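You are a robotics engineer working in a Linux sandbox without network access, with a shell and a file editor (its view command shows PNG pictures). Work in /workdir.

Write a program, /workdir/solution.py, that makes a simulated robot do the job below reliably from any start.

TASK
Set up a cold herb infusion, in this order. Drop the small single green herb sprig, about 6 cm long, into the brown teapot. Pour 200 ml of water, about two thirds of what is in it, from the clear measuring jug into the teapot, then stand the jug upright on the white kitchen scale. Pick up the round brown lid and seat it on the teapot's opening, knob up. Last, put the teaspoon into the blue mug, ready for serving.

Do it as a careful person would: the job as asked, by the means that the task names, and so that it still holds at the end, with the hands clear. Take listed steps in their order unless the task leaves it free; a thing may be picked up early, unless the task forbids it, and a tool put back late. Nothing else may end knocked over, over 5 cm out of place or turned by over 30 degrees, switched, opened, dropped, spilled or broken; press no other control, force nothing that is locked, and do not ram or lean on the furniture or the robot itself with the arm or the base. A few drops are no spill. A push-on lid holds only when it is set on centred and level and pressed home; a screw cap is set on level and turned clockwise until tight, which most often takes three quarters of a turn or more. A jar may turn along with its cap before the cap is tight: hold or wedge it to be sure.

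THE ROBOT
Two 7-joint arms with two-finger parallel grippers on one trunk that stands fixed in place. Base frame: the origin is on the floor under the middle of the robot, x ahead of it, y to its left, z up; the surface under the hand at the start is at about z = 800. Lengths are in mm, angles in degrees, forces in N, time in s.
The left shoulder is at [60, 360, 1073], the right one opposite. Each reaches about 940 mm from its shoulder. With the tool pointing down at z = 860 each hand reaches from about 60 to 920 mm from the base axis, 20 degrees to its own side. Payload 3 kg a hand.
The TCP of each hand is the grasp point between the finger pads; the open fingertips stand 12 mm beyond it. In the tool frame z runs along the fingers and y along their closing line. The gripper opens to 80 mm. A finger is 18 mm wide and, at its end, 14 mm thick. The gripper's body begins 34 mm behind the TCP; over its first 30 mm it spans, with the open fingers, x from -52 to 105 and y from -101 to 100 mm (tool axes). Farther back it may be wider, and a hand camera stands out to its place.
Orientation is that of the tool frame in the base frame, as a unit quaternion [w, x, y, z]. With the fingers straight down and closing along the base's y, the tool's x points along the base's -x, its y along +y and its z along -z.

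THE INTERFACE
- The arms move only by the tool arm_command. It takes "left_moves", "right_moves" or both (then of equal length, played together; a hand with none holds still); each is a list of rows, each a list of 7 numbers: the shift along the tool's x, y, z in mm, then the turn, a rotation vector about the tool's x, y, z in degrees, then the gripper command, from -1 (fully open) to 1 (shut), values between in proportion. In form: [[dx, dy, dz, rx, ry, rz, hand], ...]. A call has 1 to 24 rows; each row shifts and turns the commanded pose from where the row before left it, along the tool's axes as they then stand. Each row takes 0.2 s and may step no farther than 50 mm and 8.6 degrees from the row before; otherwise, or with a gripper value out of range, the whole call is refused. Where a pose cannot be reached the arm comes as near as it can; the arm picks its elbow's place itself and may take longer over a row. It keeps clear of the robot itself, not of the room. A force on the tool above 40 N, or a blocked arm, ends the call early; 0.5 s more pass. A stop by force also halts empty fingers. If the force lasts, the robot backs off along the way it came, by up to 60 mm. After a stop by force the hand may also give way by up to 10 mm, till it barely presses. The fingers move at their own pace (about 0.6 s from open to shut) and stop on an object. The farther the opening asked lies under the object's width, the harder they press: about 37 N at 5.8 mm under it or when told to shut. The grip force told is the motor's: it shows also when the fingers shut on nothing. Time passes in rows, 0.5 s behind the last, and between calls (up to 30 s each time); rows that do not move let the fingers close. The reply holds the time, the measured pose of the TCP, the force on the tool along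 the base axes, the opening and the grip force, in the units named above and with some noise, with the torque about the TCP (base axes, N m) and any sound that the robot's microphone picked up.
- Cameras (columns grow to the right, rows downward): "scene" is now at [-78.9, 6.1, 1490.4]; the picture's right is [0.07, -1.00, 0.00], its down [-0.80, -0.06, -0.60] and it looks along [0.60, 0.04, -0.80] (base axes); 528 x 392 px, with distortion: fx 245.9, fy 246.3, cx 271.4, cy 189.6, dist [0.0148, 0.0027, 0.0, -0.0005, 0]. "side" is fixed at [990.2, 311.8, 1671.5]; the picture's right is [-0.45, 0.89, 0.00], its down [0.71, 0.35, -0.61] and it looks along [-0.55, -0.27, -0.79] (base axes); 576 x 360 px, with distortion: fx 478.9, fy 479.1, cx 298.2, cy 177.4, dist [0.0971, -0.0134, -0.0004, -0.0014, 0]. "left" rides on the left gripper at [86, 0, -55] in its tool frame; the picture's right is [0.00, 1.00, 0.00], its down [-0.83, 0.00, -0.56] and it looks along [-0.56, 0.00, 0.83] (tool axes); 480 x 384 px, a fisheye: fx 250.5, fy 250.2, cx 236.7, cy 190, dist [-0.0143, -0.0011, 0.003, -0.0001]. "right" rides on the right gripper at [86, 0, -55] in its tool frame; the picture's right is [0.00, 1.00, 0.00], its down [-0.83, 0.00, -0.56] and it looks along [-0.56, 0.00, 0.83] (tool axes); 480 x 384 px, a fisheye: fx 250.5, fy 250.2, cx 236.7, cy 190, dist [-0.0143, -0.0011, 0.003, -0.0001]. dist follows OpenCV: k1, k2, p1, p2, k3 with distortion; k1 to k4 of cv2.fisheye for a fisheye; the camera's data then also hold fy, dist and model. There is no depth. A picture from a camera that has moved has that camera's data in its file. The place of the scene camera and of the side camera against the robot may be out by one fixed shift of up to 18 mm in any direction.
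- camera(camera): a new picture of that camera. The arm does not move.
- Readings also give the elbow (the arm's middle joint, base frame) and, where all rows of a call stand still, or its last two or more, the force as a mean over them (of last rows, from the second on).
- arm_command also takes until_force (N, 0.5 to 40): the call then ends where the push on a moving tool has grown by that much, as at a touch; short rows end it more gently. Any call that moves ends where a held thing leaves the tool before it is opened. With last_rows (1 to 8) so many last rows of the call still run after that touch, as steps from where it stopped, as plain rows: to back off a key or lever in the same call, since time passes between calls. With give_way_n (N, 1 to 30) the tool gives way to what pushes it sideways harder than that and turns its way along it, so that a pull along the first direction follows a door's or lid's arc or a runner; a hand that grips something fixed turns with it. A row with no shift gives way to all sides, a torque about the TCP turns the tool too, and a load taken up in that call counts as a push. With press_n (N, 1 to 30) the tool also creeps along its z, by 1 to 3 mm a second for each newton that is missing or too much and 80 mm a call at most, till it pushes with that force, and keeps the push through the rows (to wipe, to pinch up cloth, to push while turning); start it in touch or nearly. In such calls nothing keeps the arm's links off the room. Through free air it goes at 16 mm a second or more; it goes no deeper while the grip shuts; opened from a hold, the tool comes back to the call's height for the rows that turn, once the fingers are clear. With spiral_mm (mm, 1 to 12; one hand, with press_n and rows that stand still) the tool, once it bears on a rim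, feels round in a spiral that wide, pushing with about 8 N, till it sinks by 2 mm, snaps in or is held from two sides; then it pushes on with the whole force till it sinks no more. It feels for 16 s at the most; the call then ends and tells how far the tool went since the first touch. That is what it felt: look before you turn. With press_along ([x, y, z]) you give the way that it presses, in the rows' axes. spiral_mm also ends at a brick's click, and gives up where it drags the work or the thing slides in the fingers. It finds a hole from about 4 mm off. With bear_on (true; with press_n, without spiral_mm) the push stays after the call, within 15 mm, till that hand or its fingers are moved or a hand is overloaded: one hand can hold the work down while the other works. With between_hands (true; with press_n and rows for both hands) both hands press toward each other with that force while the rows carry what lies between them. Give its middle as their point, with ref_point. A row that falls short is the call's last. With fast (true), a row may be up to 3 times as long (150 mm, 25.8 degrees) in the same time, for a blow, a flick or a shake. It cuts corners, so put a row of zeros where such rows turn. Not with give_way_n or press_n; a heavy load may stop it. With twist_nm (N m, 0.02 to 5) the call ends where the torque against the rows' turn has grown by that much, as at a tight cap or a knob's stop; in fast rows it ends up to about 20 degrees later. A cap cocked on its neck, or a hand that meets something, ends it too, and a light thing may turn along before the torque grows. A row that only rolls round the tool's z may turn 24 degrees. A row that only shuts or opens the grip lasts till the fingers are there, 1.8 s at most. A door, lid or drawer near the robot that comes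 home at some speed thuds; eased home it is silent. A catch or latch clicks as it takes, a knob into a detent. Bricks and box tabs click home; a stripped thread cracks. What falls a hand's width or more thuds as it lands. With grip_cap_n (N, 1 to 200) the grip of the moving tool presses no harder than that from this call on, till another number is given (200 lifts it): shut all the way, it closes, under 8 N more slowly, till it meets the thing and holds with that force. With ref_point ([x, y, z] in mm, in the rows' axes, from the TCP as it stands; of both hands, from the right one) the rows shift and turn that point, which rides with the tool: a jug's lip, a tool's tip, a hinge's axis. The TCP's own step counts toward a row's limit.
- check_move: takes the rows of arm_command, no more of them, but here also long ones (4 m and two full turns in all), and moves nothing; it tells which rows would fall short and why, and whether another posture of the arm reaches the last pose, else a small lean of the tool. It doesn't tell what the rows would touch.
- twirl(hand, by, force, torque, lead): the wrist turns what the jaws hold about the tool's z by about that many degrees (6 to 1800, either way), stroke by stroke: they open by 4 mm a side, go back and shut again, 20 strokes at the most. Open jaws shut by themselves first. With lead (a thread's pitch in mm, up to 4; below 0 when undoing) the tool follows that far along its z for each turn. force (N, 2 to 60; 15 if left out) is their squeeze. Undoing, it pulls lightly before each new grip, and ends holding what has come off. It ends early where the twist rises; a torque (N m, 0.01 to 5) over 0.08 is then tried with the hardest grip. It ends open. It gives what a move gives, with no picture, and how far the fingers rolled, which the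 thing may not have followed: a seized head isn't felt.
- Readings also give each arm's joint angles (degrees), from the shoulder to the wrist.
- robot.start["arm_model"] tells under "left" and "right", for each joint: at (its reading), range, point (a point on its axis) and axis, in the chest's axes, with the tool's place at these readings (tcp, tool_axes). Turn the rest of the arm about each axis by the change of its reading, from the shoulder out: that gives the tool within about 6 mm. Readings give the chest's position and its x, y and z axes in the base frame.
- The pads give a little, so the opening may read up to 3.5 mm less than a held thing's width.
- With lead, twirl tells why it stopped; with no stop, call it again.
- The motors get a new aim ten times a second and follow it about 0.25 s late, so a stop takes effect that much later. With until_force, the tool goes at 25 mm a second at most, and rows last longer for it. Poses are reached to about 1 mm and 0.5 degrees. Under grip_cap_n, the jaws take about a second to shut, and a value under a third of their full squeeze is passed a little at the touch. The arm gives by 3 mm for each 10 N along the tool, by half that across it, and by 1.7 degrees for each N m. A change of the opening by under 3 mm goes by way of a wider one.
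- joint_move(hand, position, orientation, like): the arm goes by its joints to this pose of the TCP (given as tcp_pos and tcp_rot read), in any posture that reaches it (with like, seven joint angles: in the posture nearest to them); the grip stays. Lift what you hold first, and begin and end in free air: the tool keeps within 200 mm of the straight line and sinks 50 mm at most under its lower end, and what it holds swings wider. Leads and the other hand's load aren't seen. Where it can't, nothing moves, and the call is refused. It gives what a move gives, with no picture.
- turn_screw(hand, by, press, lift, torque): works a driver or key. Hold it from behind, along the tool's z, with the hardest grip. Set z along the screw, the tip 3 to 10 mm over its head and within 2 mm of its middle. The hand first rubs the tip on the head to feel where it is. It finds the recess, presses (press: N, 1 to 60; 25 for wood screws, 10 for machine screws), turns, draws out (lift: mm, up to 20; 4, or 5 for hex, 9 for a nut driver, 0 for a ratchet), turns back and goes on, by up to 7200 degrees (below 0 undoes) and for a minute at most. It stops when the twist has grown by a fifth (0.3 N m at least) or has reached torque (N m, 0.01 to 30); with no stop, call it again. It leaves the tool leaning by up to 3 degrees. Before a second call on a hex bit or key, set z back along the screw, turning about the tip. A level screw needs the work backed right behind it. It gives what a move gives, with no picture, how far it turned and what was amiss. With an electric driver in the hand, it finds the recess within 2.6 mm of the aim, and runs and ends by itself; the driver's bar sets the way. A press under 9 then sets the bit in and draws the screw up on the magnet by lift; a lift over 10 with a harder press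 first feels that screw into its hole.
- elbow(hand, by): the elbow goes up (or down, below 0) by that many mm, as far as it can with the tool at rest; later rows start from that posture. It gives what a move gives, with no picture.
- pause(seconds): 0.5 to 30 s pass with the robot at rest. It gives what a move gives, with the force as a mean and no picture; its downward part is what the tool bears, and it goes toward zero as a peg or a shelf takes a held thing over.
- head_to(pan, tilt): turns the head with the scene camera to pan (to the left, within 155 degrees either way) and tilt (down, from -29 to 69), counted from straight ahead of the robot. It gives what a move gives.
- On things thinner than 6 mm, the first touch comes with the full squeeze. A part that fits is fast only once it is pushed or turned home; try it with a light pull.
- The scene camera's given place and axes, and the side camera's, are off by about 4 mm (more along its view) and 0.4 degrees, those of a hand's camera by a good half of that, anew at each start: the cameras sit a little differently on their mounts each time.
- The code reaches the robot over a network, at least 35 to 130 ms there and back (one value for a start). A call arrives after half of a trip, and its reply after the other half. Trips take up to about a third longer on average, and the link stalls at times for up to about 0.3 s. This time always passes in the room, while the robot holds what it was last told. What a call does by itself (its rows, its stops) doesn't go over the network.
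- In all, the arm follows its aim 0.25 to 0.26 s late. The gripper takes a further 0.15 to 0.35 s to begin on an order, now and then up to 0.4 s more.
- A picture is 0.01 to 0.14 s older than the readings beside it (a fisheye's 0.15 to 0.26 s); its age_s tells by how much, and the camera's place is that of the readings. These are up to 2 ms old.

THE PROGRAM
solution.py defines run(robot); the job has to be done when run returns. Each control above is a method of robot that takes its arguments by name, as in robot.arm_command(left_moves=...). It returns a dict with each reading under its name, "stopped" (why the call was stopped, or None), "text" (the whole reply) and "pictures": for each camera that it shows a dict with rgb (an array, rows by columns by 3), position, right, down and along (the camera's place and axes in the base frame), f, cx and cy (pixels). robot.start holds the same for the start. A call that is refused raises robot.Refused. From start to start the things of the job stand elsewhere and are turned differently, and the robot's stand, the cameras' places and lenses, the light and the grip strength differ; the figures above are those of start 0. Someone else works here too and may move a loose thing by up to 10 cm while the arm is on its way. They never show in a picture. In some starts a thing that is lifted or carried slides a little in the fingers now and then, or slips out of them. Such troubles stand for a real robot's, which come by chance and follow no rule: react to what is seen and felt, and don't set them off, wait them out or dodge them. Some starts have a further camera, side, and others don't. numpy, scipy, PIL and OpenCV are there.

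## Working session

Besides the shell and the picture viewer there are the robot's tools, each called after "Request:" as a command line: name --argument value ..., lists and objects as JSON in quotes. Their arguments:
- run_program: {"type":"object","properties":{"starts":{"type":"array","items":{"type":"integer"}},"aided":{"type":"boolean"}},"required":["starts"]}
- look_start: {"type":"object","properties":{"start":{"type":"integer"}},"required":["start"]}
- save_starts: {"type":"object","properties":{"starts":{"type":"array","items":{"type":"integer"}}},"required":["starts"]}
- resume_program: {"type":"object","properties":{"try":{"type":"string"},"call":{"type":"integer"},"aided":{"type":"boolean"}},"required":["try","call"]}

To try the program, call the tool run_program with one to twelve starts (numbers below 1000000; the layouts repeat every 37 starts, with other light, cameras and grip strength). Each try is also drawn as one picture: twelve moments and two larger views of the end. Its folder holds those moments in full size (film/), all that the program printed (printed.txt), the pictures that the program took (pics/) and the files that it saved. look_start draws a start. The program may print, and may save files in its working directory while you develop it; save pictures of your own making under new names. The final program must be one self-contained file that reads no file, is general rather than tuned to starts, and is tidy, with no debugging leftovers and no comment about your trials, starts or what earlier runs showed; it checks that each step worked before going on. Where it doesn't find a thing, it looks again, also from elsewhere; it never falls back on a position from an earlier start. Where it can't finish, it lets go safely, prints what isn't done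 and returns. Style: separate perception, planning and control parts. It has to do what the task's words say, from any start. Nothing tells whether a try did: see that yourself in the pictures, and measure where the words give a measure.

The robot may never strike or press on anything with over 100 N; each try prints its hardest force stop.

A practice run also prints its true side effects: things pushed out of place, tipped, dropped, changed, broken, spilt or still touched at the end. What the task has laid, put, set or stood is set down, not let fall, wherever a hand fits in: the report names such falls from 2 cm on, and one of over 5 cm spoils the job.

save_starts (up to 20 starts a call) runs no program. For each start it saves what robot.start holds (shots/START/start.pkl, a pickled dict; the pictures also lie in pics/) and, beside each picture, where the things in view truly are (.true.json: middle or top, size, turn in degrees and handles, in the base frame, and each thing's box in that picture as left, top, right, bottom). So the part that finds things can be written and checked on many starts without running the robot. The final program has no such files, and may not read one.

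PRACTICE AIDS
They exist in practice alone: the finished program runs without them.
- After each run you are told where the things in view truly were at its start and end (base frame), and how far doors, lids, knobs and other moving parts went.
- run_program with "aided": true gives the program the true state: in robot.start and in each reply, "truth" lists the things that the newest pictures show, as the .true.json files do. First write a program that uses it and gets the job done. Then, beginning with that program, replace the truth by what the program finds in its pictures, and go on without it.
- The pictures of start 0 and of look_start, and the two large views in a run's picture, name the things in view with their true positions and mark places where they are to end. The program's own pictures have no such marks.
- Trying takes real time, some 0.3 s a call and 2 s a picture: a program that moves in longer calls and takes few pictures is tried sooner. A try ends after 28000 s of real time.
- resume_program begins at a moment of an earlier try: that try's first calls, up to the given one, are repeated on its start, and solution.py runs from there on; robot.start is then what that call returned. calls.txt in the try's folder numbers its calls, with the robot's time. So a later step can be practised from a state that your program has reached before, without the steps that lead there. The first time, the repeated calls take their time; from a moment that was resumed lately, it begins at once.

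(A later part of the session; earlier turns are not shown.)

```bash
cd /workdir/dev; sed -n 1,400p src/b_perception.py
```

```text
# ======================================================================================
# Perception
# ======================================================================================

WORK_AREA = (290.0, 800.0, -560.0, 560.0)       # x and y range in which things are looked for
FINGER_PARTS = [((0, 12), (14, 12), (17, -8), (0, -8)), ((6, -6), (17, -4), (31, -24), (31, -38), (12, -38))]


def ramp(values, none, full):
    return np.clip((values - none) / (full - none), 0, 1)


# How much a pixel looks like each material, from its brightness and its red and blue against green,
# all as logarithms and counted from those of the table's wood.
MATERIALS = {
    "wood": lambda light, red, blue: ramp(np.hypot(red, blue - red), 0.4, 0.15) * ramp(light, -1.2, -0.7),
    "dark": lambda light, red, blue: ramp(light, -0.15, -0.9) * ramp(blue, 0.9, 0.6),
    "glaze": lambda light, red, blue: ramp(red, 0.04, 0.26) * ramp(light, -0.1, -0.5) * ramp(light, -2.5, -1.3),
    "hollow": lambda light, red, blue: np.maximum(ramp(light, -1.1, -2.4),
                                                  ramp(red, 0.15, -0.2) * ramp(light, -0.1, -0.5)),
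    "glass": lambda light, red, blue: ramp(blue - red, -0.1, 0.7) * 2.5,
    "water": lambda light, red, blue: (ramp(blue - red, 0.1, 0.35) * ramp(blue - red, 0.8, 0.6)
                                       * ramp(light, -0.7, -0.4)),
    "tint": lambda light, red, blue: -red,
    "pale": lambda light, red, blue: ramp(blue - red, 0.1, 0.65),
    "blue": lambda light, red, blue: ramp(blue - red, 0.9, 1.35),
    "white": lambda light, red, blue: ramp(blue - red, 0.25, 0.7) * ramp(light, -0.2, 0.3),
    "green": lambda light, red, blue: ramp(red, -0.06, -0.22) * ramp(blue, 0.3, 0.05) * ramp(light, 0.05, -0.25),
    "steel": lambda light, red, blue: np.minimum(1, ramp(blue - red, 0.1, 0.65)
                                                 + ramp(light, -0.15, -1.1) * ramp(red, 0.2, 0.05)),
}


class Picture:
    """A hand camera's picture. Counting its colours from the wood's takes out the light and the camera's
    colour cast. What the hand hides is NaN."""

    def __init__(self, data, pose, opening):
        self.data, self.pose, self.opening = data, pose, opening
        self.position = np.float32(data["position"])
        self.axes = np.float32([data["right"], data["down"], data["along"]])
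        logs = np.log(cv2.GaussianBlur(np.float32(data["rgb"]), (0, 0), 0.6) + 6)
        colours = np.dstack([logs.mean(2), logs[..., 0] - logs[..., 1], logs[..., 2] - logs[..., 1]])
        colours[self.hidden()] = np.nan
        self.colours = np.moveaxis(colours - self.wood_colour(colours), 2, 0)

    def project(self, points):
        seen = (np.asarray(points, np.float32) - self.position) @ self.axes.T
        off_axis = np.hypot(seen[..., 0], seen[..., 1]) + 1e-6
        angle = np.arctan2(off_axis, seen[..., 2])
        bent = angle * np.polyval(np.float32([*self.data["dist"][::-1], 1]), np.minimum(angle, 1.3) ** 2)
        focal, centre = [self.data["f"], self.data["fy"]], [self.data["cx"], self.data["cy"]]
        return seen[..., :2] * (bent / off_axis)[..., None] * np.float32(focal) + np.float32(centre)

    def sample(self, image, points):
        """The image's values where the points (n, m, 3) appear."""
        return cv2.remap(image, self.project(points), None, cv2.INTER_LINEAR, borderValue=(np.nan,) * 4)

    @lru_cache(maxsize=24)
    def shade(self, material, blur=0.0):
        image = np.float32(MATERIALS[material](*self.colours))
        if not blur:
            return image
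        seen = np.isfinite(image)
        weight = cv2.GaussianBlur(np.float32(seen), (0, 0), blur)
        return cv2.GaussianBlur(np.nan_to_num(image), (0, 0), blur) / np.where(seen, weight, np.nan)

    def from_tool(self, points):
        return self.pose[:3] + np.asarray(points, float) @ tool_axes(self.pose).T

    def hidden(self):
        rows, columns = np.indices(self.data["rgb"].shape[:2])
        mask = np.uint8(np.hypot(columns - self.data["cx"], rows - self.data["cy"]) > 260)
        edge = self.project(self.from_tool(grid_points((23,), np.linspace(-130, 130, 27), (-34,))))
        mask[rows > np.interp(columns, *edge.T)] = 1
        for side, part in product((-1, 1), FINGER_PARTS):
            corners = [(x, side * (self.opening / 2 + y), z) for x in (-10, 10) for y, z in part]
            cv2.fillConvexPoly(mask, cv2.convexHull(np.int32(self.project(self.from_tool(corners)))), 1)
        return cv2.dilate(mask, np.ones((11, 11), np.uint8)) > 0

    def wood_colour(self, colours):
        seen = self.sample(colours, area_grid(WORK_AREA, 8, TABLE_Z)).reshape(-1, 3)
        seen = seen[(seen[:, 1] > 0.1) & (seen[:, 1] < 0.55) & (seen[:, 2] < -0.3)]
        if len(seen) < 20:
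            return np.full(3, np.nan, np.float32)
        return np.median(seen[seen[:, 0] >= np.percentile(seen[:, 0], 25)], axis=0)


def area_grid(area, step, z):
    """Points (x, y, 3) that cover an area at the height z."""
    x, y = np.meshgrid(np.arange(*area[:2], step), np.arange(*area[2:], step), indexing="ij")
    return np.dstack([x, y, np.full_like(x, z)])


def area_around(thing, reach):
    return thing.x - reach, thing.x + reach, thing.y - reach, thing.y + reach


def fuse(pictures, points, values):
    """Mean of the values that the pictures give for the points; near views count most. NaN if none does."""
    weights = np.array([np.sum((points - picture.position) ** 2, axis=-1) ** -2.0 for picture in pictures])
    weights = weights * np.isfinite(values)
    return np.nansum(weights * values, 0) / np.where(weights.any(0), weights.sum(0), np.nan)


def top_view(pictures, material, points):
    """The material's shade at the points, 0 where they are out of view."""
    shades = [picture.sample(picture.shade(material), points) for picture in pictures]
    return np.nan_to_num(fuse(pictures, points, shades))


# ---- Outlines ------------------------------------------------------------------------
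# A piece of outline is a row of points with tangents and radii, in the thing's own axes. The edge is seen
# at that radius from each point, square to the tangent and to the line of sight, with the material inside.

Outline = namedtuple("Outline", "material points tangents radii")


def curve(material, points):
    """An edge that runs anticlockwise round the material, seen from above."""
    points = np.array(points, float)
    return Outline(material, (points[1:] + points[:-1]) / 2, np.diff(points, axis=0), np.zeros(len(points) - 1))


def ring(material, radius, height, count=36):
    angles = np.linspace(0, 360, count + 1)
    return curve(material, np.reshape(radius, (-1, 1)) / np.cos(np.pi / count) * heading(angles) + height * Z)


def tube(material, stations, count):
    """Both sides of a bent rod through the stations (x, z, radius)."""
    x, z, radii = (np.interp(np.linspace(0, len(stations) - 1, count), np.arange(len(stations)), column)
                   for column in np.transpose(stations))
    points = np.column_stack([x, 0 * x, z])
    tangents = np.gradient(points, axis=0)
    return Outline(material, np.vstack([points, points]), np.vstack([tangents, -tangents]), np.r_[radii, radii])


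def ball(material, height, radius, count=36):
    tangents = heading(np.arange(count) * 360 / count)
    return Outline(material, np.tile(height * Z, (count, 1)), tangents, np.full(count, radius))


def plate(material, along, across, height, count):
    """The straight parts of the sides of a level rectangle, given by its ranges."""
    corners = [(along[i], across[j], height) for i, j in ((0, 0), (1, 0), (1, 1), (0, 1), (0, 0))]
    sides = [curve(material, np.linspace(a, b, count + 3)[1:-1]) for a, b in zip(corners, corners[1:])]
    return Outline(material, *(np.concatenate([side[k] for side in sides]) for k in (1, 2, 3)))


def inverse(outline):
    return outline._replace(tangents=-outline.tangents)


JUG_RIM_RADII = np.interp(np.abs(wrap(np.linspace(0, 360, 49))), (0, 145, 165, 180), (59.5, 59.5, 64.5, 72))

# A thing shows as a blob of some material, at a height, with a radius and at a place along the thing.
Blob = namedtuple("Blob", "material height radius along", defaults=(0.0,))
# The sharp outlines place a thing exactly; the rough ones only help to tell it from other things.
Model = namedtuple("Model", "blobs sharp rough least_support yaw_step", defaults=(10.0,))


def jug_model(level):
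    """The jug with its water up to this level."""
    radius = np.interp(level, (0, JUG_HEIGHT), (JUG_FOOT, JUG_RIM))
    return Model(
        [Blob("water", 0.7 * level, 48)],
        [ring("glass", JUG_RIM_RADII, JUG_HEIGHT, 48), ring("glass", radius, level),
         tube("glass", [(66, 135, 10.5), (92, 133, 10.5)], 8), tube("glass", [(95, 125, 10.5), (95, 45, 10.5)], 5)],
        [ring("glass", JUG_FOOT, 2, 18)],
        0.4)


def spoon_model(droop):
    """The spoon with its handle hanging down by this slope, as it does over the table's edge."""
    along, half_widths, heights = SPOON_PROFILE[1:-1].T
    stations = np.column_stack([along, heights + droop * (along - SPOON_BOWL), half_widths])
    end = 2 - droop * (SPOON_TIP + SPOON_BOWL)
    return Model(
        [Blob("pale", 8, 14, SPOON_BOWL)],
        [tube("steel", stations[:5], 16), tube("pale", stations[6:], 9),
         curve("pale", [(68, -6, 6), (70, 0, 6), (68, 6, 6)]),
         curve("steel", [(-68, 2, end), (-69, 0, end), (-68, -2, end)])],
        [],
        0.6, 5.0)


MODELS = {
    "teapot": Model(
        [Blob("hollow", POT_HEIGHT, 38), Blob("glaze", 75, 62)],
        [ring("hollow", POT_MOUTH - 1, POT_HEIGHT, 60),
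         tube("dark", [(-82, 55, 17), (-97, 80, 11), (-108, 103, 8.5), (-120, 114, 7.5)], 10)],
        [ball("glaze", 71, 67), tube("dark", [(80, 100, 7.5), (100, 98, 7.5), (113, 72, 7.5), (110, 55, 7.5)], 8)],
        0.4),
    "scale": Model(
        [Blob("white", SCALE_HEIGHT, 90)],
        [plate("white", (-110, 110), (-85, 85), 15, 14)],
        [inverse(plate("white", (-95, -72), (-30, 30), SCALE_HEIGHT, 3))],
        0.4),
    "jug": jug_model(JUG_FULL_LEVEL),
    "mug": Model(
        [Blob("pale", 80, 38), Blob("blue", 50, 42)],
        [ring("pale", MUG_RADIUS + 0.8, MUG_HEIGHT),
         tube("blue", [(46, 80, 6), (63, 78, 5), (72, 55, 4.5), (61, 28, 4.5)], 12)],
        [inverse(ring("blue", 36.5, MUG_HEIGHT, 18)), ring("blue", MUG_RADIUS, 3, 18)],
        0.3),
    "lid": Model(
        [Blob("glaze", 15, 40)],
        [ring(material, LID_RADIUS, LID_EDGE_HEIGHT, 30) for material in ("dark", "glaze")],
        [],
        0.5, 360.0),
    "spoon": spoon_model(0.0),
}
# How else a thing may look, and by how much that has to fit better.
OTHER_LOOKS = {"jug": (jug_model(JUG_POURED_LEVEL), 0.0), "spoon": (spoon_model(0.12), 0.12)}


def outline_fit(outlines, pictures, places, axes, blur, full=1.0):
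    """For each placing (n, 3), (n, 3, 3): the mean step in shade across the outlines where they are in
    view, as a share of the full step. Outlines that are mostly out of view count for less."""
    total, count = np.zeros(len(places)), np.zeros(len(places))
    places, axes = np.float32(places), np.float32(axes).swapaxes(1, 2)
    for material, points, tangents, radii in outlines:
        centres, tangents = np.float32(points) @ axes + places[:, None], np.float32(tangents) @ axes
        radii, steps = np.float32(radii)[:, None], []
        for picture in pictures:
            sight = centres - picture.position
            distance = np.linalg.norm(sight, axis=-1, keepdims=True)
            outward = np.cross(sight, tangents)
            outward /= np.linalg.norm(outward, axis=-1, keepdims=True) + 1e-6
            edge = radii / np.sqrt(np.maximum(1 - (radii / distance) ** 2, 0.3))
            gap = np.maximum((1 + blur) * distance / picture.data["f"], 1.3)
            inside = centres + np.where(edge > 0, np.maximum(edge - gap, 0), -gap) * outward
            shade = picture.shade(material, blur)
            step = picture.sample(shade, inside) - picture.sample(shade, centres + (edge + gap) * outward)
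            steps.append(np.clip(step / full, -0.5, 1))
        steps = fuse(pictures, centres, steps)
        total += np.nansum(steps, axis=1)
        count += np.isfinite(steps).sum(axis=1)
    return total / np.maximum(count, 0.6 * sum(len(outline.radii) for outline in outlines))


def climb(score, start, steps, rounds):
    """Pattern search for the best of score(candidates), with steps that halve when nothing is gained."""
    best, steps = np.array(start, float), np.array(steps, float)
    pattern = np.array(list(product(*[(0, -1, 1) if step else (0,) for step in steps])))
    for _ in range(rounds):
        scores = score(best + pattern * steps)
        winner = int(np.argmax(scores))
        best = best + pattern[winner] * steps
        if winner == 0:
            steps /= 2
    return best, scores[winner]


# ---- Things on the table -------------------------------------------------------------

def find_blobs(pictures, blob, area, count):
    """Middles of the patches that look most like the blob and least like their surroundings."""
    step = max(2.0, blob.radius / 8)
    points = area_grid(area + 1.8 * blob.radius * np.array([-1, 1, -1, 1]), step, TABLE_Z + blob.height)
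    reach = np.hypot(*np.mgrid[-15:16, -15:16]) * step / blob.radius
    disc, around = reach < 1, (reach > 1.25) & (reach < 1.8)
    kernel = disc / disc.sum() - around / around.sum()
    contrast = cv2.filter2D(np.float32(top_view(pictures, blob.material, points)), -1, kernel)
    x, y = points[..., 0], points[..., 1]
    peaks = ((contrast == ndimage.maximum_filter(contrast, 11)) & (contrast > 0.03)
             & (x > area[0]) & (x < area[1]) & (y > area[2]) & (y < area[3]))
    return points[peaks][np.argsort(-contrast[peaks])[:count], :2]


class Matcher:
    """Fits a thing's outlines to pictures. Candidates are rows of x, y and yaw."""

    def __init__(self, model, pictures):
        self.model, self.pictures = model, pictures
        self.yaws = np.arange(0, 360, self.model.yaw_step)
        self.turning = 0.4 * self.model.yaw_step * (len(self.yaws) > 1)

    def fit(self, candidates, outlines, blur, full):
        places = np.column_stack([candidates[:, :2], np.full(len(candidates), TABLE_Z)])
        axes = Rotation.from_euler("z", candidates[:, 2:], degrees=True).as_matrix()
        return outline_fit(outlines, self.pictures, places, axes, blur, full)

    def coarse(self, candidates):
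        return self.fit(candidates, self.model.sharp + self.model.rough, 2.5, 0.5)

    def best_yaw(self, places):
        """The best candidate among places (n, yaws, 2) that go with the yaws."""
        candidates = np.column_stack([places.reshape(-1, 2), np.tile(self.yaws, len(places))])
        return candidates[np.argmax(self.coarse(candidates))]

    def approach(self, start):
        return climb(self.coarse, start, (3, 3, self.turning), 6)[0]

    def settle(self, start):
        """The exact fit near start, and the share of its outlines that the pictures support."""
        best = climb(lambda candidates: self.fit(candidates, self.model.sharp, 1.0, 1.0),
                     self.approach(start), (1.5, 1.5, self.turning / 2), 12)[0]
        return Thing(*best), self.fit(best[None], self.model.sharp + self.model.rough, 1.2, 0.35)[0]

    def search(self, area):
        starts = []
        for blob in self.model.blobs:
            shifts = blob.radius / 5 * grid_points((-1, 0, 1), (-1, 0, 1), (0,))[:, None]
            for middle in find_blobs(self.pictures, blob, area, int(np.clip(160 / blob.radius, 3, 10))):
                places = middle + (shifts - blob.along * heading(self.yaws))[..., :2]
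                starts.append(self.approach(self.best_yaw(places)))
        if not starts:
            return None, 0.0
        best = np.array(starts)[np.argsort(-self.coarse(np.array(starts)))[:3]]
        fits = [self.settle(start) for start in best]
        fits.append(self.settle(self.best_yaw(np.tile(best[0, :2], (1, len(self.yaws), 1)))))
        return max(fits, key=lambda fit: fit[1])

    def find(self, area, near):
        """Like search, but a thing that is still near its last place keeps about its yaw, even if its handle
        is out of view."""
        thing, support = self.search(area)
        if near:
            tracked, its_support = self.settle(near[:3])
            if thing is None or its_support + 0.1 > support or tracked.distance_to(thing) < 8:
                return tracked, its_support
        return thing, support


def find_sprig(pictures, area):
    """The green patch that has the sprig's size and lies by itself."""
    for middle in find_blobs(pictures, Blob("green", 6, 26), area, 4):
        points = area_grid(area_around(Thing(*middle), 70), 1.0, TABLE_Z + 6)
        green, places = top_view(pictures, "green", points), points[..., :2]
        for _ in range(3):
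            inner = green * (np.linalg.norm(places - middle, axis=-1) < 40)
            middle = np.average(places, (0, 1), inner + 1e-9)
        spread, directions = np.linalg.eigh(np.cov(places.reshape(-1, 2).T, aweights=inner.ravel() + 1e-9))
        if 150 < inner.sum() < 1400 and green.sum() < 1.3 * inner.sum() and spread[0] < 11 ** 2:
            return Thing(*middle, np.degrees(np.arctan2(directions[1, 1], directions[0, 1])))
    return None


def locate(name, pictures, near=None):
    """Where a thing stands on the table, or None. With near, only that neighbourhood is searched."""
    area = area_around(near, 125) if near else WORK_AREA
    if name == "sprig":
        return find_sprig(pictures, area)
    thing, support = Matcher(MODELS[name], pictures).find(area, near)
    if name in OTHER_LOOKS:
        model, lead = OTHER_LOOKS[name]
        other, its_support = Matcher(model, pictures).find(area, near)
        if its_support > support + lead:
            thing, support = other, its_support
    expected = near and thing and thing.distance_to(near) < 12
    return thing if support >= MODELS[name].least_support * (0.75 if expected else 1) else None


# ---- Everything else on the table ----------------------------------------------------

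def silhouettes(picture, things):
    mask = np.zeros(picture.colours[0].shape, np.uint8)
    for name, thing in things.items():
        for along, across, radius, height, *_ in BULK[name]:
            circle = (radius + 8) * heading(np.arange(0, 360, 30)) + (along, across, 0)
            corners = picture.project(thing.point(np.vstack([circle, circle + (height + 5) * Z])))
            cv2.fillConvexPoly(mask, cv2.convexHull(np.int32(corners)), 1)
    return mask > 0


class StereoPair:
    """The surfaces that two pictures from places side by side show, apart from the known things. Both are
    redrawn as if taken straight down, with their rows along the line between the two places."""

    FOCAL, SIZE, CENTRE = 240.0, 760, np.array([260, 380])

    def __init__(self, first, second, things):
        self.origin = first.position
        line = second.position - first.position
        base = np.linalg.norm(line)
        across = np.cross(line, Z) / np.linalg.norm(np.cross(line, Z))
        self.axes = np.float32([line / base, across, np.cross(line / base, across)])
        rows, columns = np.indices((self.SIZE, self.SIZE), np.int16)
        rays = np.broadcast_arrays(columns - self.CENTRE[0], rows - self.CENTRE[1], self.FOCAL)
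        rays = np.stack(rays, -1, dtype=np.float32) @ self.axes
        images, usable = zip(*(self.redraw(picture, rays, things) for picture in (first, second)))
        shift = self.match(images)
        shift[(shift < 4) | ~usable[0] | ~usable[1][rows, np.clip(columns - np.int16(shift), 0, columns)]] = np.nan
        # Most of what is seen is the table, which shows up any error in the two places.
        error = shift - base * rays[..., 2] / (TABLE_Z - self.origin[2])
        shift -= np.median(np.append(error[np.abs(error) < 3], 0))
        self.depth = np.float32(self.FOCAL * base / shift)
        self.points = (self.origin + rays * self.depth[..., None] / self.FOCAL)[np.isfinite(shift)]

    @staticmethod
    def redraw(picture, rays, things):
        layers = np.dstack([*picture.colours, np.float32(silhouettes(picture, things))])
        colours = picture.sample(layers, picture.position + rays)
        usable = ndimage.binary_erosion(np.isfinite(colours[..., 0]) & (colours[..., 3] == 0), iterations=3)
        levels = np.nan_to_num(colours[..., :3]) * np.float32([60, 120, 120]) + np.float32([170, 128, 100])
        return np.uint8(np.clip(levels, 0, 255)), usable

    def match(self, images, strip=152, overlap=20):
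```

```bash
cd /workdir/dev; cat ed.py; sed -n 400,544p src/b_perception.py; cat mock.py | head -90; cat resume_build.py
```

```text
def sub(f,a,b):
    s=open(f).read(); assert s.count(a)==1,(f,a,s.count(a)); open(f,'w').write(s.replace(a,b))
G,P,C,D='src/a_geometry.py','src/b_perception.py','src/c_planning.py','src/d_control.py'
def between(f,a,b,new):
    s=open(f).read(); assert s.count(a)==1,(a,s.count(a)); i=s.index(a); j=s.index(b,i); open(f,'w').write(s[:i]+new+s[j:])
    def match(self, images, strip=152, overlap=20):
        """Each pixel's shift between the two images, found in overlapping strips to save memory."""
        matcher = cv2.StereoSGBM_create(0, 96, 5, P1=600, P2=2400, disp12MaxDiff=1, uniquenessRatio=12,
                                        speckleWindowSize=60, speckleRange=1, mode=cv2.STEREO_SGBM_MODE_HH)
        parts = []
        for top in range(0, self.SIZE, strip):
            above = min(top, overlap)
            shifts = matcher.compute(*(image[top - above:top + strip + overlap] for image in images))
            parts.append(shifts[above:above + strip])
        return np.float32(np.vstack(parts)) / 16

    def depth_behind(self, points):
        """How far behind each point this pair sees a surface; NaN where it sees none."""
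        seen = (points - self.origin) @ self.axes.T
        pixels = np.rint(seen[:, :2] * self.FOCAL / seen[:, 2:] + self.CENTRE).astype(int)
        column, row = np.clip(pixels, 0, self.SIZE - 1).T
        return self.depth[row, column] - seen[:, 2]


def column_distances(solid):
    """Each cell's distance, in cells, from the nearest of solid columns that rise from the lowest layer."""
    squares = np.full(solid.shape, 100.0 ** 2, np.float32)
    for layer in np.flatnonzero(solid.any(axis=(0, 1))):
        beside = np.float32(ndimage.distance_transform_edt(~solid[..., layer]))
        above = np.arange(solid.shape[2] - layer, dtype=np.float32)
        np.minimum(squares[..., layer:], beside[..., None] ** 2 + above ** 2, out=squares[..., layer:])
    return np.sqrt(squares)


class Clutter:
    """Everything on the table that is not one of the known things, as solid columns up to the highest
    surface seen. A surface is dropped if other pairs see through it and none confirms it. Flat things
    only show in that the table is not bare wood there."""

    AREA, CELL, LOWEST, HIGHEST = (260.0, 1000.0, -680.0, 680.0), 5.0, 24.0, 290.0

    def __init__(self, pictures, things):
        pairs = [StereoPair(first, second, things) for first, second in zip(pictures[::2], pictures[1::2])]
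        points = np.vstack([pair.points for pair in pairs])
        low, high = (*self.AREA[::2], TABLE_Z - 10), (*self.AREA[1::2], TABLE_Z + self.HIGHEST)
        points = points[((points > low) & (points < high)).all(1)]
        self.table_edge = np.percentile(points[points[:, 2] < TABLE_Z + 10, 0], 2)
        points = points[points[:, 2] > TABLE_Z + self.LOWEST]
        behind = np.array([pair.depth_behind(points) for pair in pairs])
        points = points[((np.abs(behind) < 20).sum(0) > 1) | ~(behind > 20).any(0)]
        counts = np.zeros(self.cells(high + 150 * Z) + 1, np.float32)
        np.add.at(counts, tuple(self.cells(points).T), 1)
        surface = (counts > 0) & (ndimage.uniform_filter(counts, 3) * 27 > 15.5)
        solid = np.logical_or.accumulate(surface[..., ::-1], axis=2)[..., ::-1]
        footprint, square = solid[..., 0], np.ones((3, 3))      # lone patches too thin to stand are mismatches
        solid[~ndimage.binary_propagation(ndimage.binary_erosion(footprint, square), square, footprint)] = False
        self.field = (column_distances(solid) - 0.5) * self.CELL
        covered = top_view(pictures, "wood", area_grid(self.AREA, self.CELL, TABLE_Z)) < 0.5
        self.bare = ndimage.distance_transform_edt(~ndimage.binary_opening(covered, np.ones((4, 4)))) * self.CELL

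    def cells(self, points):
        return np.rint((points - (*self.AREA[::2], TABLE_Z)) / self.CELL).astype(int)

    def bare_radius(self, spots):
        """How far the table is bare around each spot."""
        return self.bare[tuple(self.cells(spots)[:, :2].T)]

    def distance(self, points):
        cells = self.cells(points)
        inside = np.clip(cells, 0, np.array(self.field.shape) - 1)
        beyond = np.linalg.norm(np.float32(cells - inside), axis=-1) * self.CELL
        return np.hypot(self.field[inside[..., 0], inside[..., 1], inside[..., 2]], beyond)


# ---- Things in the hand --------------------------------------------------------------

def held_fit(outlines, picture, hold, slips, blur, full):
    """How well the picture supports that the hand has the thing at each slip (n, 3) from the given hold."""
    axes = tool_axes(picture.pose) @ hold.axes.T
    places = picture.pose[:3] - (hold.place + slips) @ axes.T
    return outline_fit(outlines, [picture], places, np.tile(axes, (len(slips), 1, 1)), blur, full)


def lid_slip(picture, hold):
    """How far from the given hold the hand really has the lid; zero if the picture does not show it."""
    def fit(slips, blur=1.5, full=1.0):
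        return held_fit(MODELS["lid"].sharp, picture, hold, slips, blur, full)

    slips = grid_points(range(-9, 10, 3), range(-6, 7, 3), range(-6, 7, 3))
    best = slips[np.argmax(fit(slips, 3.5, 0.5) - np.linalg.norm(slips, axis=1) / 1000)]
    best = climb(fit, best, (1.5, 1.5, 1.5), 10)[0]
    return best if fit(best[None], 2.0, 0.35)[0] > 0.5 else np.zeros(3)


# ---- Results -------------------------------------------------------------------------

def mouth_points(pot):
    points = area_grid(area_around(pot, POT_MOUTH), 1.0, TABLE_Z + POT_HEIGHT)
    return points[np.hypot(points[..., 0] - pot.x, points[..., 1] - pot.y) < POT_MOUTH - 3][None]


def sprig_is_in(picture, pot):
    """In the dark of the brown teapot only the sprig is green."""
    smooth = cv2.GaussianBlur(np.float32(picture.data["rgb"]), (0, 0), 3) + 1
    red, green, blue = picture.sample(smooth, mouth_points(pot))[0].T
    return np.mean(green ** 2 > 1.7 * red * blue) > 0.01


def mouth_is_shut(picture, pot):
    """The mouth shows as brown glaze, with nothing of the dark inside."""
    light, glaze = (picture.sample(image, mouth_points(pot)) for image in (picture.colours[0], picture.shade("glaze")))
    return np.mean(light < -1.9) < 0.02 and np.mean(glaze > 0.2) > 0.7


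def spoon_is_in(picture, mug):
    """The end of the handle shows beyond the mug's rim."""
    handle = tube("steel", [(45, 0, 4), (66, 0, 4.3)], 10)
    leans, azimuths = grid_points((24, 28, 32), np.arange(0, 360, 2), (0,))[:, :2].T
    axes = Rotation.from_euler("yz", np.column_stack([leans - 90, azimuths]), degrees=True).as_matrix()
    middles = mug.point((0, 0, 66)) + 12.5 * heading(azimuths)
    free_handle = np.abs(wrap(azimuths - mug.yaw)) > 18
    return outline_fit([handle], [picture], middles, axes, 1.2, 0.35)[free_handle].max() > 0.52


DIGIT_PITCH, DIGIT_WIDTH, DIGIT_HEIGHT, DISPLAY_STEP = 11.0, 9.8, 14.0, 0.5


def digit_template(digit):
    font = cv2.FONT_HERSHEY_COMPLEX if digit in (1, 3) else cv2.FONT_HERSHEY_SIMPLEX    # the nearer shape
    sheet = cv2.putText(np.zeros((200, 200), np.uint8), str(digit), (30, 160), font, 5, 255, 20)
    left, top, width, height = cv2.boundingRect(sheet)
    size = (round(DIGIT_WIDTH / DISPLAY_STEP), round(DIGIT_HEIGHT / DISPLAY_STEP))
    glyph = cv2.resize(np.float32(sheet[top:top + height, left:left + width]), size, interpolation=cv2.INTER_AREA)
    return cv2.GaussianBlur(np.pad(glyph, ((4, 4), (1, 1))), (0, 0), 1.5)


def read_scale(picture, scale):
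    """The three-figure weight on the display in grams, or None."""
    along, across = np.meshgrid(np.arange(-66, -100, -DISPLAY_STEP), np.arange(35, -20, -DISPLAY_STEP), indexing="ij")
    display = scale.point(np.dstack([along, across, np.full_like(along, SCALE_HEIGHT)]))
    ink = np.nan_to_num(-picture.sample(np.float32(picture.data["rgb"]).mean(2), display))
    matches = np.array([cv2.matchTemplate(ink, digit_template(digit), cv2.TM_CCOEFF_NORMED) for digit in range(10)])
    matches = ndimage.maximum_filter(matches, (1, 1, 3))
    pitch = round(DIGIT_PITCH / DISPLAY_STEP)
    places = np.array([matches[..., k * pitch:matches.shape[2] - (2 - k) * pitch] for k in range(3)])
    fits = places.max(1).min(0)
    row, column = np.unravel_index(np.argmax(places.max(1).sum(0)), fits.shape)
    return int(places[:, :, row, column].argmax(1) @ (100, 10, 1)) if fits[row, column] > 0.68 else None


import sys,pickle,os,copy,multiprocessing as mp
os.environ['OMP_NUM_THREADS']='1';os.environ['OPENBLAS_NUM_THREADS']='1'
exec(open('ds.py').read()); exec(open('src/d_control.py').read())
from common import truth,start
if not os.path.exists('cl.pkl'):
    run_,L=next(logs('016_start29')); Ps=[pic(d) for d in L[:8]]; T=true(L[7]); C=Clutter(Ps,T); C.bare=np.full_like(C.bare,100); pickle.dump((C.__dict__,tuple(T['scale'])),open('cl.pkl','wb'))
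CD,CS=pickle.load(open('cl.pkl','rb')); RealClutter=Clutter
def things_of(t):
    def th(n,off=0,dy=0,key='centre'):
        x=t[n];p=np.array(x[key][:2])+off*heading(x['yaw']+dy)[:2];return Thing(p[0],p[1],x['yaw']+dy)
    return dict(teapot=th('teapot',3.5),jug=th('measuring jug',-14.5),lid=th('teapot lid'),mug=th('mug',-19),scale=th('kitchen scale pan',-18,90,'top'),sprig=th('marjoram sprig'),spoon=th('teaspoon'))
class Robot:
    class Refused(Exception): pass
    def __init__(s,n):
        s.start=st=start(n); s.T=things_of(truth(n)); s.r=dict(st,stopped=None); s.held={}; s.calls=0; s.minm=99
        s.ch={k:Chain(st['arm_model'][k],np.array(st['chest position']),np.array(st['chest axes'])) for k in('left','right')}
    def pose(s,k):
        w,x,y,z=s.r[k+'_tcp_rot']; return np.array(s.r[k+'_tcp_pos'],float),Rotation.from_quat([x,y,z,w]).as_matrix()
    def put(s,k,p,A):
        x,y,z,w=Rotation.from_matrix(A).as_quat(); s.r[k+'_tcp_pos']=list(p); s.r[k+'_tcp_rot']=[w,x,y,z]
    def arm_command(s,left_moves=None,right_moves=None,until_force=None):
        s.calls+=1; s.r=dict(s.r,stopped=None)
        for k,rows in (('left',left_moves),('right',right_moves)):
            if not rows: continue
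            rows=np.array(rows); p,A=s.pose(k); P=[]
            assert len(rows)<=24 and np.linalg.norm(rows[:,:3],axis=1).max()<=50 and np.linalg.norm(rows[:,3:6],axis=1).max()<=8.6,rows
            for r in rows: p=p+A@r[:3]; A=A@Rotation.from_rotvec(r[3:6],degrees=True).as_matrix(); P.append(make_pose(p,spin_of(A,0),A))
            m,_,j=s.ch[k].follow(s.r[k+'_joint angles'],np.array([P])); s.r[k+'_joint angles']=list(j[0]); s.put(k,p,A)
            st=[f.name for f in __import__('traceback').extract_stack()[-7:-1]]
            if m[0]<0.5 and ('withdraw' not in st or A[2,2]>-.5): print('LIMIT',k,round(m[0]),st)
            if left_moves and right_moves: s.minm=min(s.minm,m[0])
            w=(1-rows[-1,6])*40
            if w==0 and k=='right' and 'left' in s.held: w=10
            elif w==0:
                if k not in s.held:
                    n=min(('sprig','jug','lid','spoon'),key=lambda n:np.linalg.norm(s.T[n].point((0,0,114) if n=='jug' else (0,0,10))-p)); t=s.T[n]; s.held[k]=n,A.T@(t.point((0,0,0))-p),A.T@turn(Z,t.yaw)
                w={'sprig':10,'jug':4,'lid':18,'spoon':6}[s.held[k][0]]
            elif k in s.held:
                n,o,B=s.held.pop(k); q=p+A@o; B=A@B; s.T[n]=Thing(q[0],q[1],np.degrees(np.arctan2(B[1,0],B[0,0])))
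            s.r[k+'_grip_width']=w
        if until_force and 'touch' in st and 'clamp_handle' not in st and len(left_moves or right_moves)<24: s.r['stopped']='touch'
        return s.r
    def check_move(s,left_moves,right_moves): assert len(left_moves)==len(right_moves)<=24; return {}
    def pause(s,seconds): s.calls+=1; s.r=dict(s.r,stopped=None); return s.r
    def camera(s,camera): s.calls+=1; return dict(pictures={camera:None})
    def joint_move(s,hand,position,orientation,like):
        s.r=dict(s.r,stopped=None); s.r[hand+'_tcp_pos']=position; s.r[hand+'_tcp_rot']=orientation; s.r[hand+'_joint angles']=like; return s.r
def one(n):
    global print,locate,Picture,StereoPair,Clutter,lid_slip,sprig_is_in,mouth_is_shut,spoon_is_in,read_scale
    out=[]; print=lambda *a:out.append(' '.join(map(str,a))+(__import__('traceback').format_exc()[-400:] if os.environ.get('TB') and 'Stopping' in str(a[0]) else ''))
    n,seed=n; R=Robot(n); Picture=lambda d,pose,o:type('P',(),dict(position=pose[:3])); StereoPair=lambda *a:None; sc=R.T['scale']
    if seed:
        rng=np.random.default_rng([n,seed]); cl0=RealClutter.__new__(RealClutter); cl0.__dict__.update(CD); o=np.array([sc.x-CS[0],sc.y-CS[1]]); cl0.AREA=tuple(np.array(RealClutter.AREA)+np.repeat(o,2))
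        for name in MOVE:
            for _ in range(50):
                t=R.T[name]; d=rng.uniform(40,100)*heading(rng.uniform(0,360)); t=Thing(t.x+d[0],t.y+d[1],t.yaw+rng.uniform(-20,20)); B=np.array([b[:4] for b in BULK[name]],float); c=t.point(B[:,:3]*(1,1,0)+5*Z)
                if (Obstacles({k:v for k,v in R.T.items() if k!=name},cl0,True).distance(c)-B[:,2]).min()>5 and (c[:,0]-B[:,2]).min()>CD['table_edge']+o[0]: R.T[name]=t; break
    locate=lambda name,p,near=None:R.T[name]
    def Clutter(p,t):
        c=RealClutter.__new__(RealClutter); c.__dict__.update(CD); o=np.array([sc.x-CS[0],sc.y-CS[1]]); c.AREA=tuple(np.array(RealClutter.AREA)+np.repeat(o,2)); c.table_edge+=o[0]; return c
    lid_slip=lambda p,h:np.zeros(3); globals()["jug_slide"]=lambda *a:0; sprig_is_in=mouth_is_shut=spoon_is_in=lambda *a:True; read_scale=lambda *a:260
    saved={}
    def wrapf(name,show):
        f=saved[name]=globals()[name]
        def g(*a,**k):
            t0=time.time(); r=f(*a,**k); print(name[5:9]+'S'*name.endswith('shift'),show(r) if r is not None else None,*(['%.0fs'%(time.time()-t0)]*(time.time()-t0>12))); return r
        globals()[name]=g
    for nm in('plan_sprig_grasp','plan_lid_grasp','plan_spoon_grasp','plan_spoon_shift','plan_lid_shift'): wrapf(nm,lambda r:'%s%.0f,%.0f'%(r.arm.side[0],r.margin,r.clearance)+'H'*int(r.hidden)+'W'*int(r.way[2,2]-r.way[4,2]<50))
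    wrapf('plan_pours',lambda r:'%d:'%len(r)+','.join('%.0f'%x for x in (r[0].margin,r[0].clearance)) if r else '-')
    wrapf('best_route',lambda r:'l%.0f t%.0f'%(r.stances[1,2]-800,r.stances[-1,3]-r.stances[0,3]))
    wrapf('plan_rest',lambda r:str(np.round(r[[0,1,3]]).astype(int)))
    if os.environ.get('V'): sys.stdout.write(str({k:tuple(int(x) for x in v[:3]) for k,v in R.T.items()})+'\n')
    try: run(R)
    except Exception: print(__import__('traceback').format_exc()[-100:])
    globals().update(saved)
    o=[x for i,x in enumerate(out) if not(i and x==out[i-1]) and not x.startswith(('The scale shows','All four'))]
    return '%2d/%d m%.0f '%(n,seed,R.minm)+'|'.join(o)[:int(os.environ.get('W',330))]
MOVE=os.environ.get('MOVE','sprig,lid,spoon,jug').split(',')
if __name__=='__main__':
    seed=int(sys.argv[1]); ns=[int(a) for a in sys.argv[2:]] or range(37)
    with mp.Pool(os.cpu_count()) as p:
        for r in p.imap(one,[(n,seed) for n in ns]): sys.stdout.write(r+'\n'); sys.stdout.flush()
import sys,pickle
st=pickle.load(open('/workdir/shots/%d/start.pkl'%int(sys.argv[1]),'rb'))
src=''.join(open('src/'+f).read() for f in('a_geometry.py','b_perception.py','c_planning.py','d_control.py'))
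log=open('logger.py').read().replace("s.start = robot.start;","s.start = {**_EXTRA, **robot.start};")
extra={k:st[k] for k in('arm_model','chest position','chest axes')}
open('../solution.py','w').write(src+'\n_EXTRA=%r\n'%extra+'\n'.join(sys.argv[2:])+'\n'+log)
```

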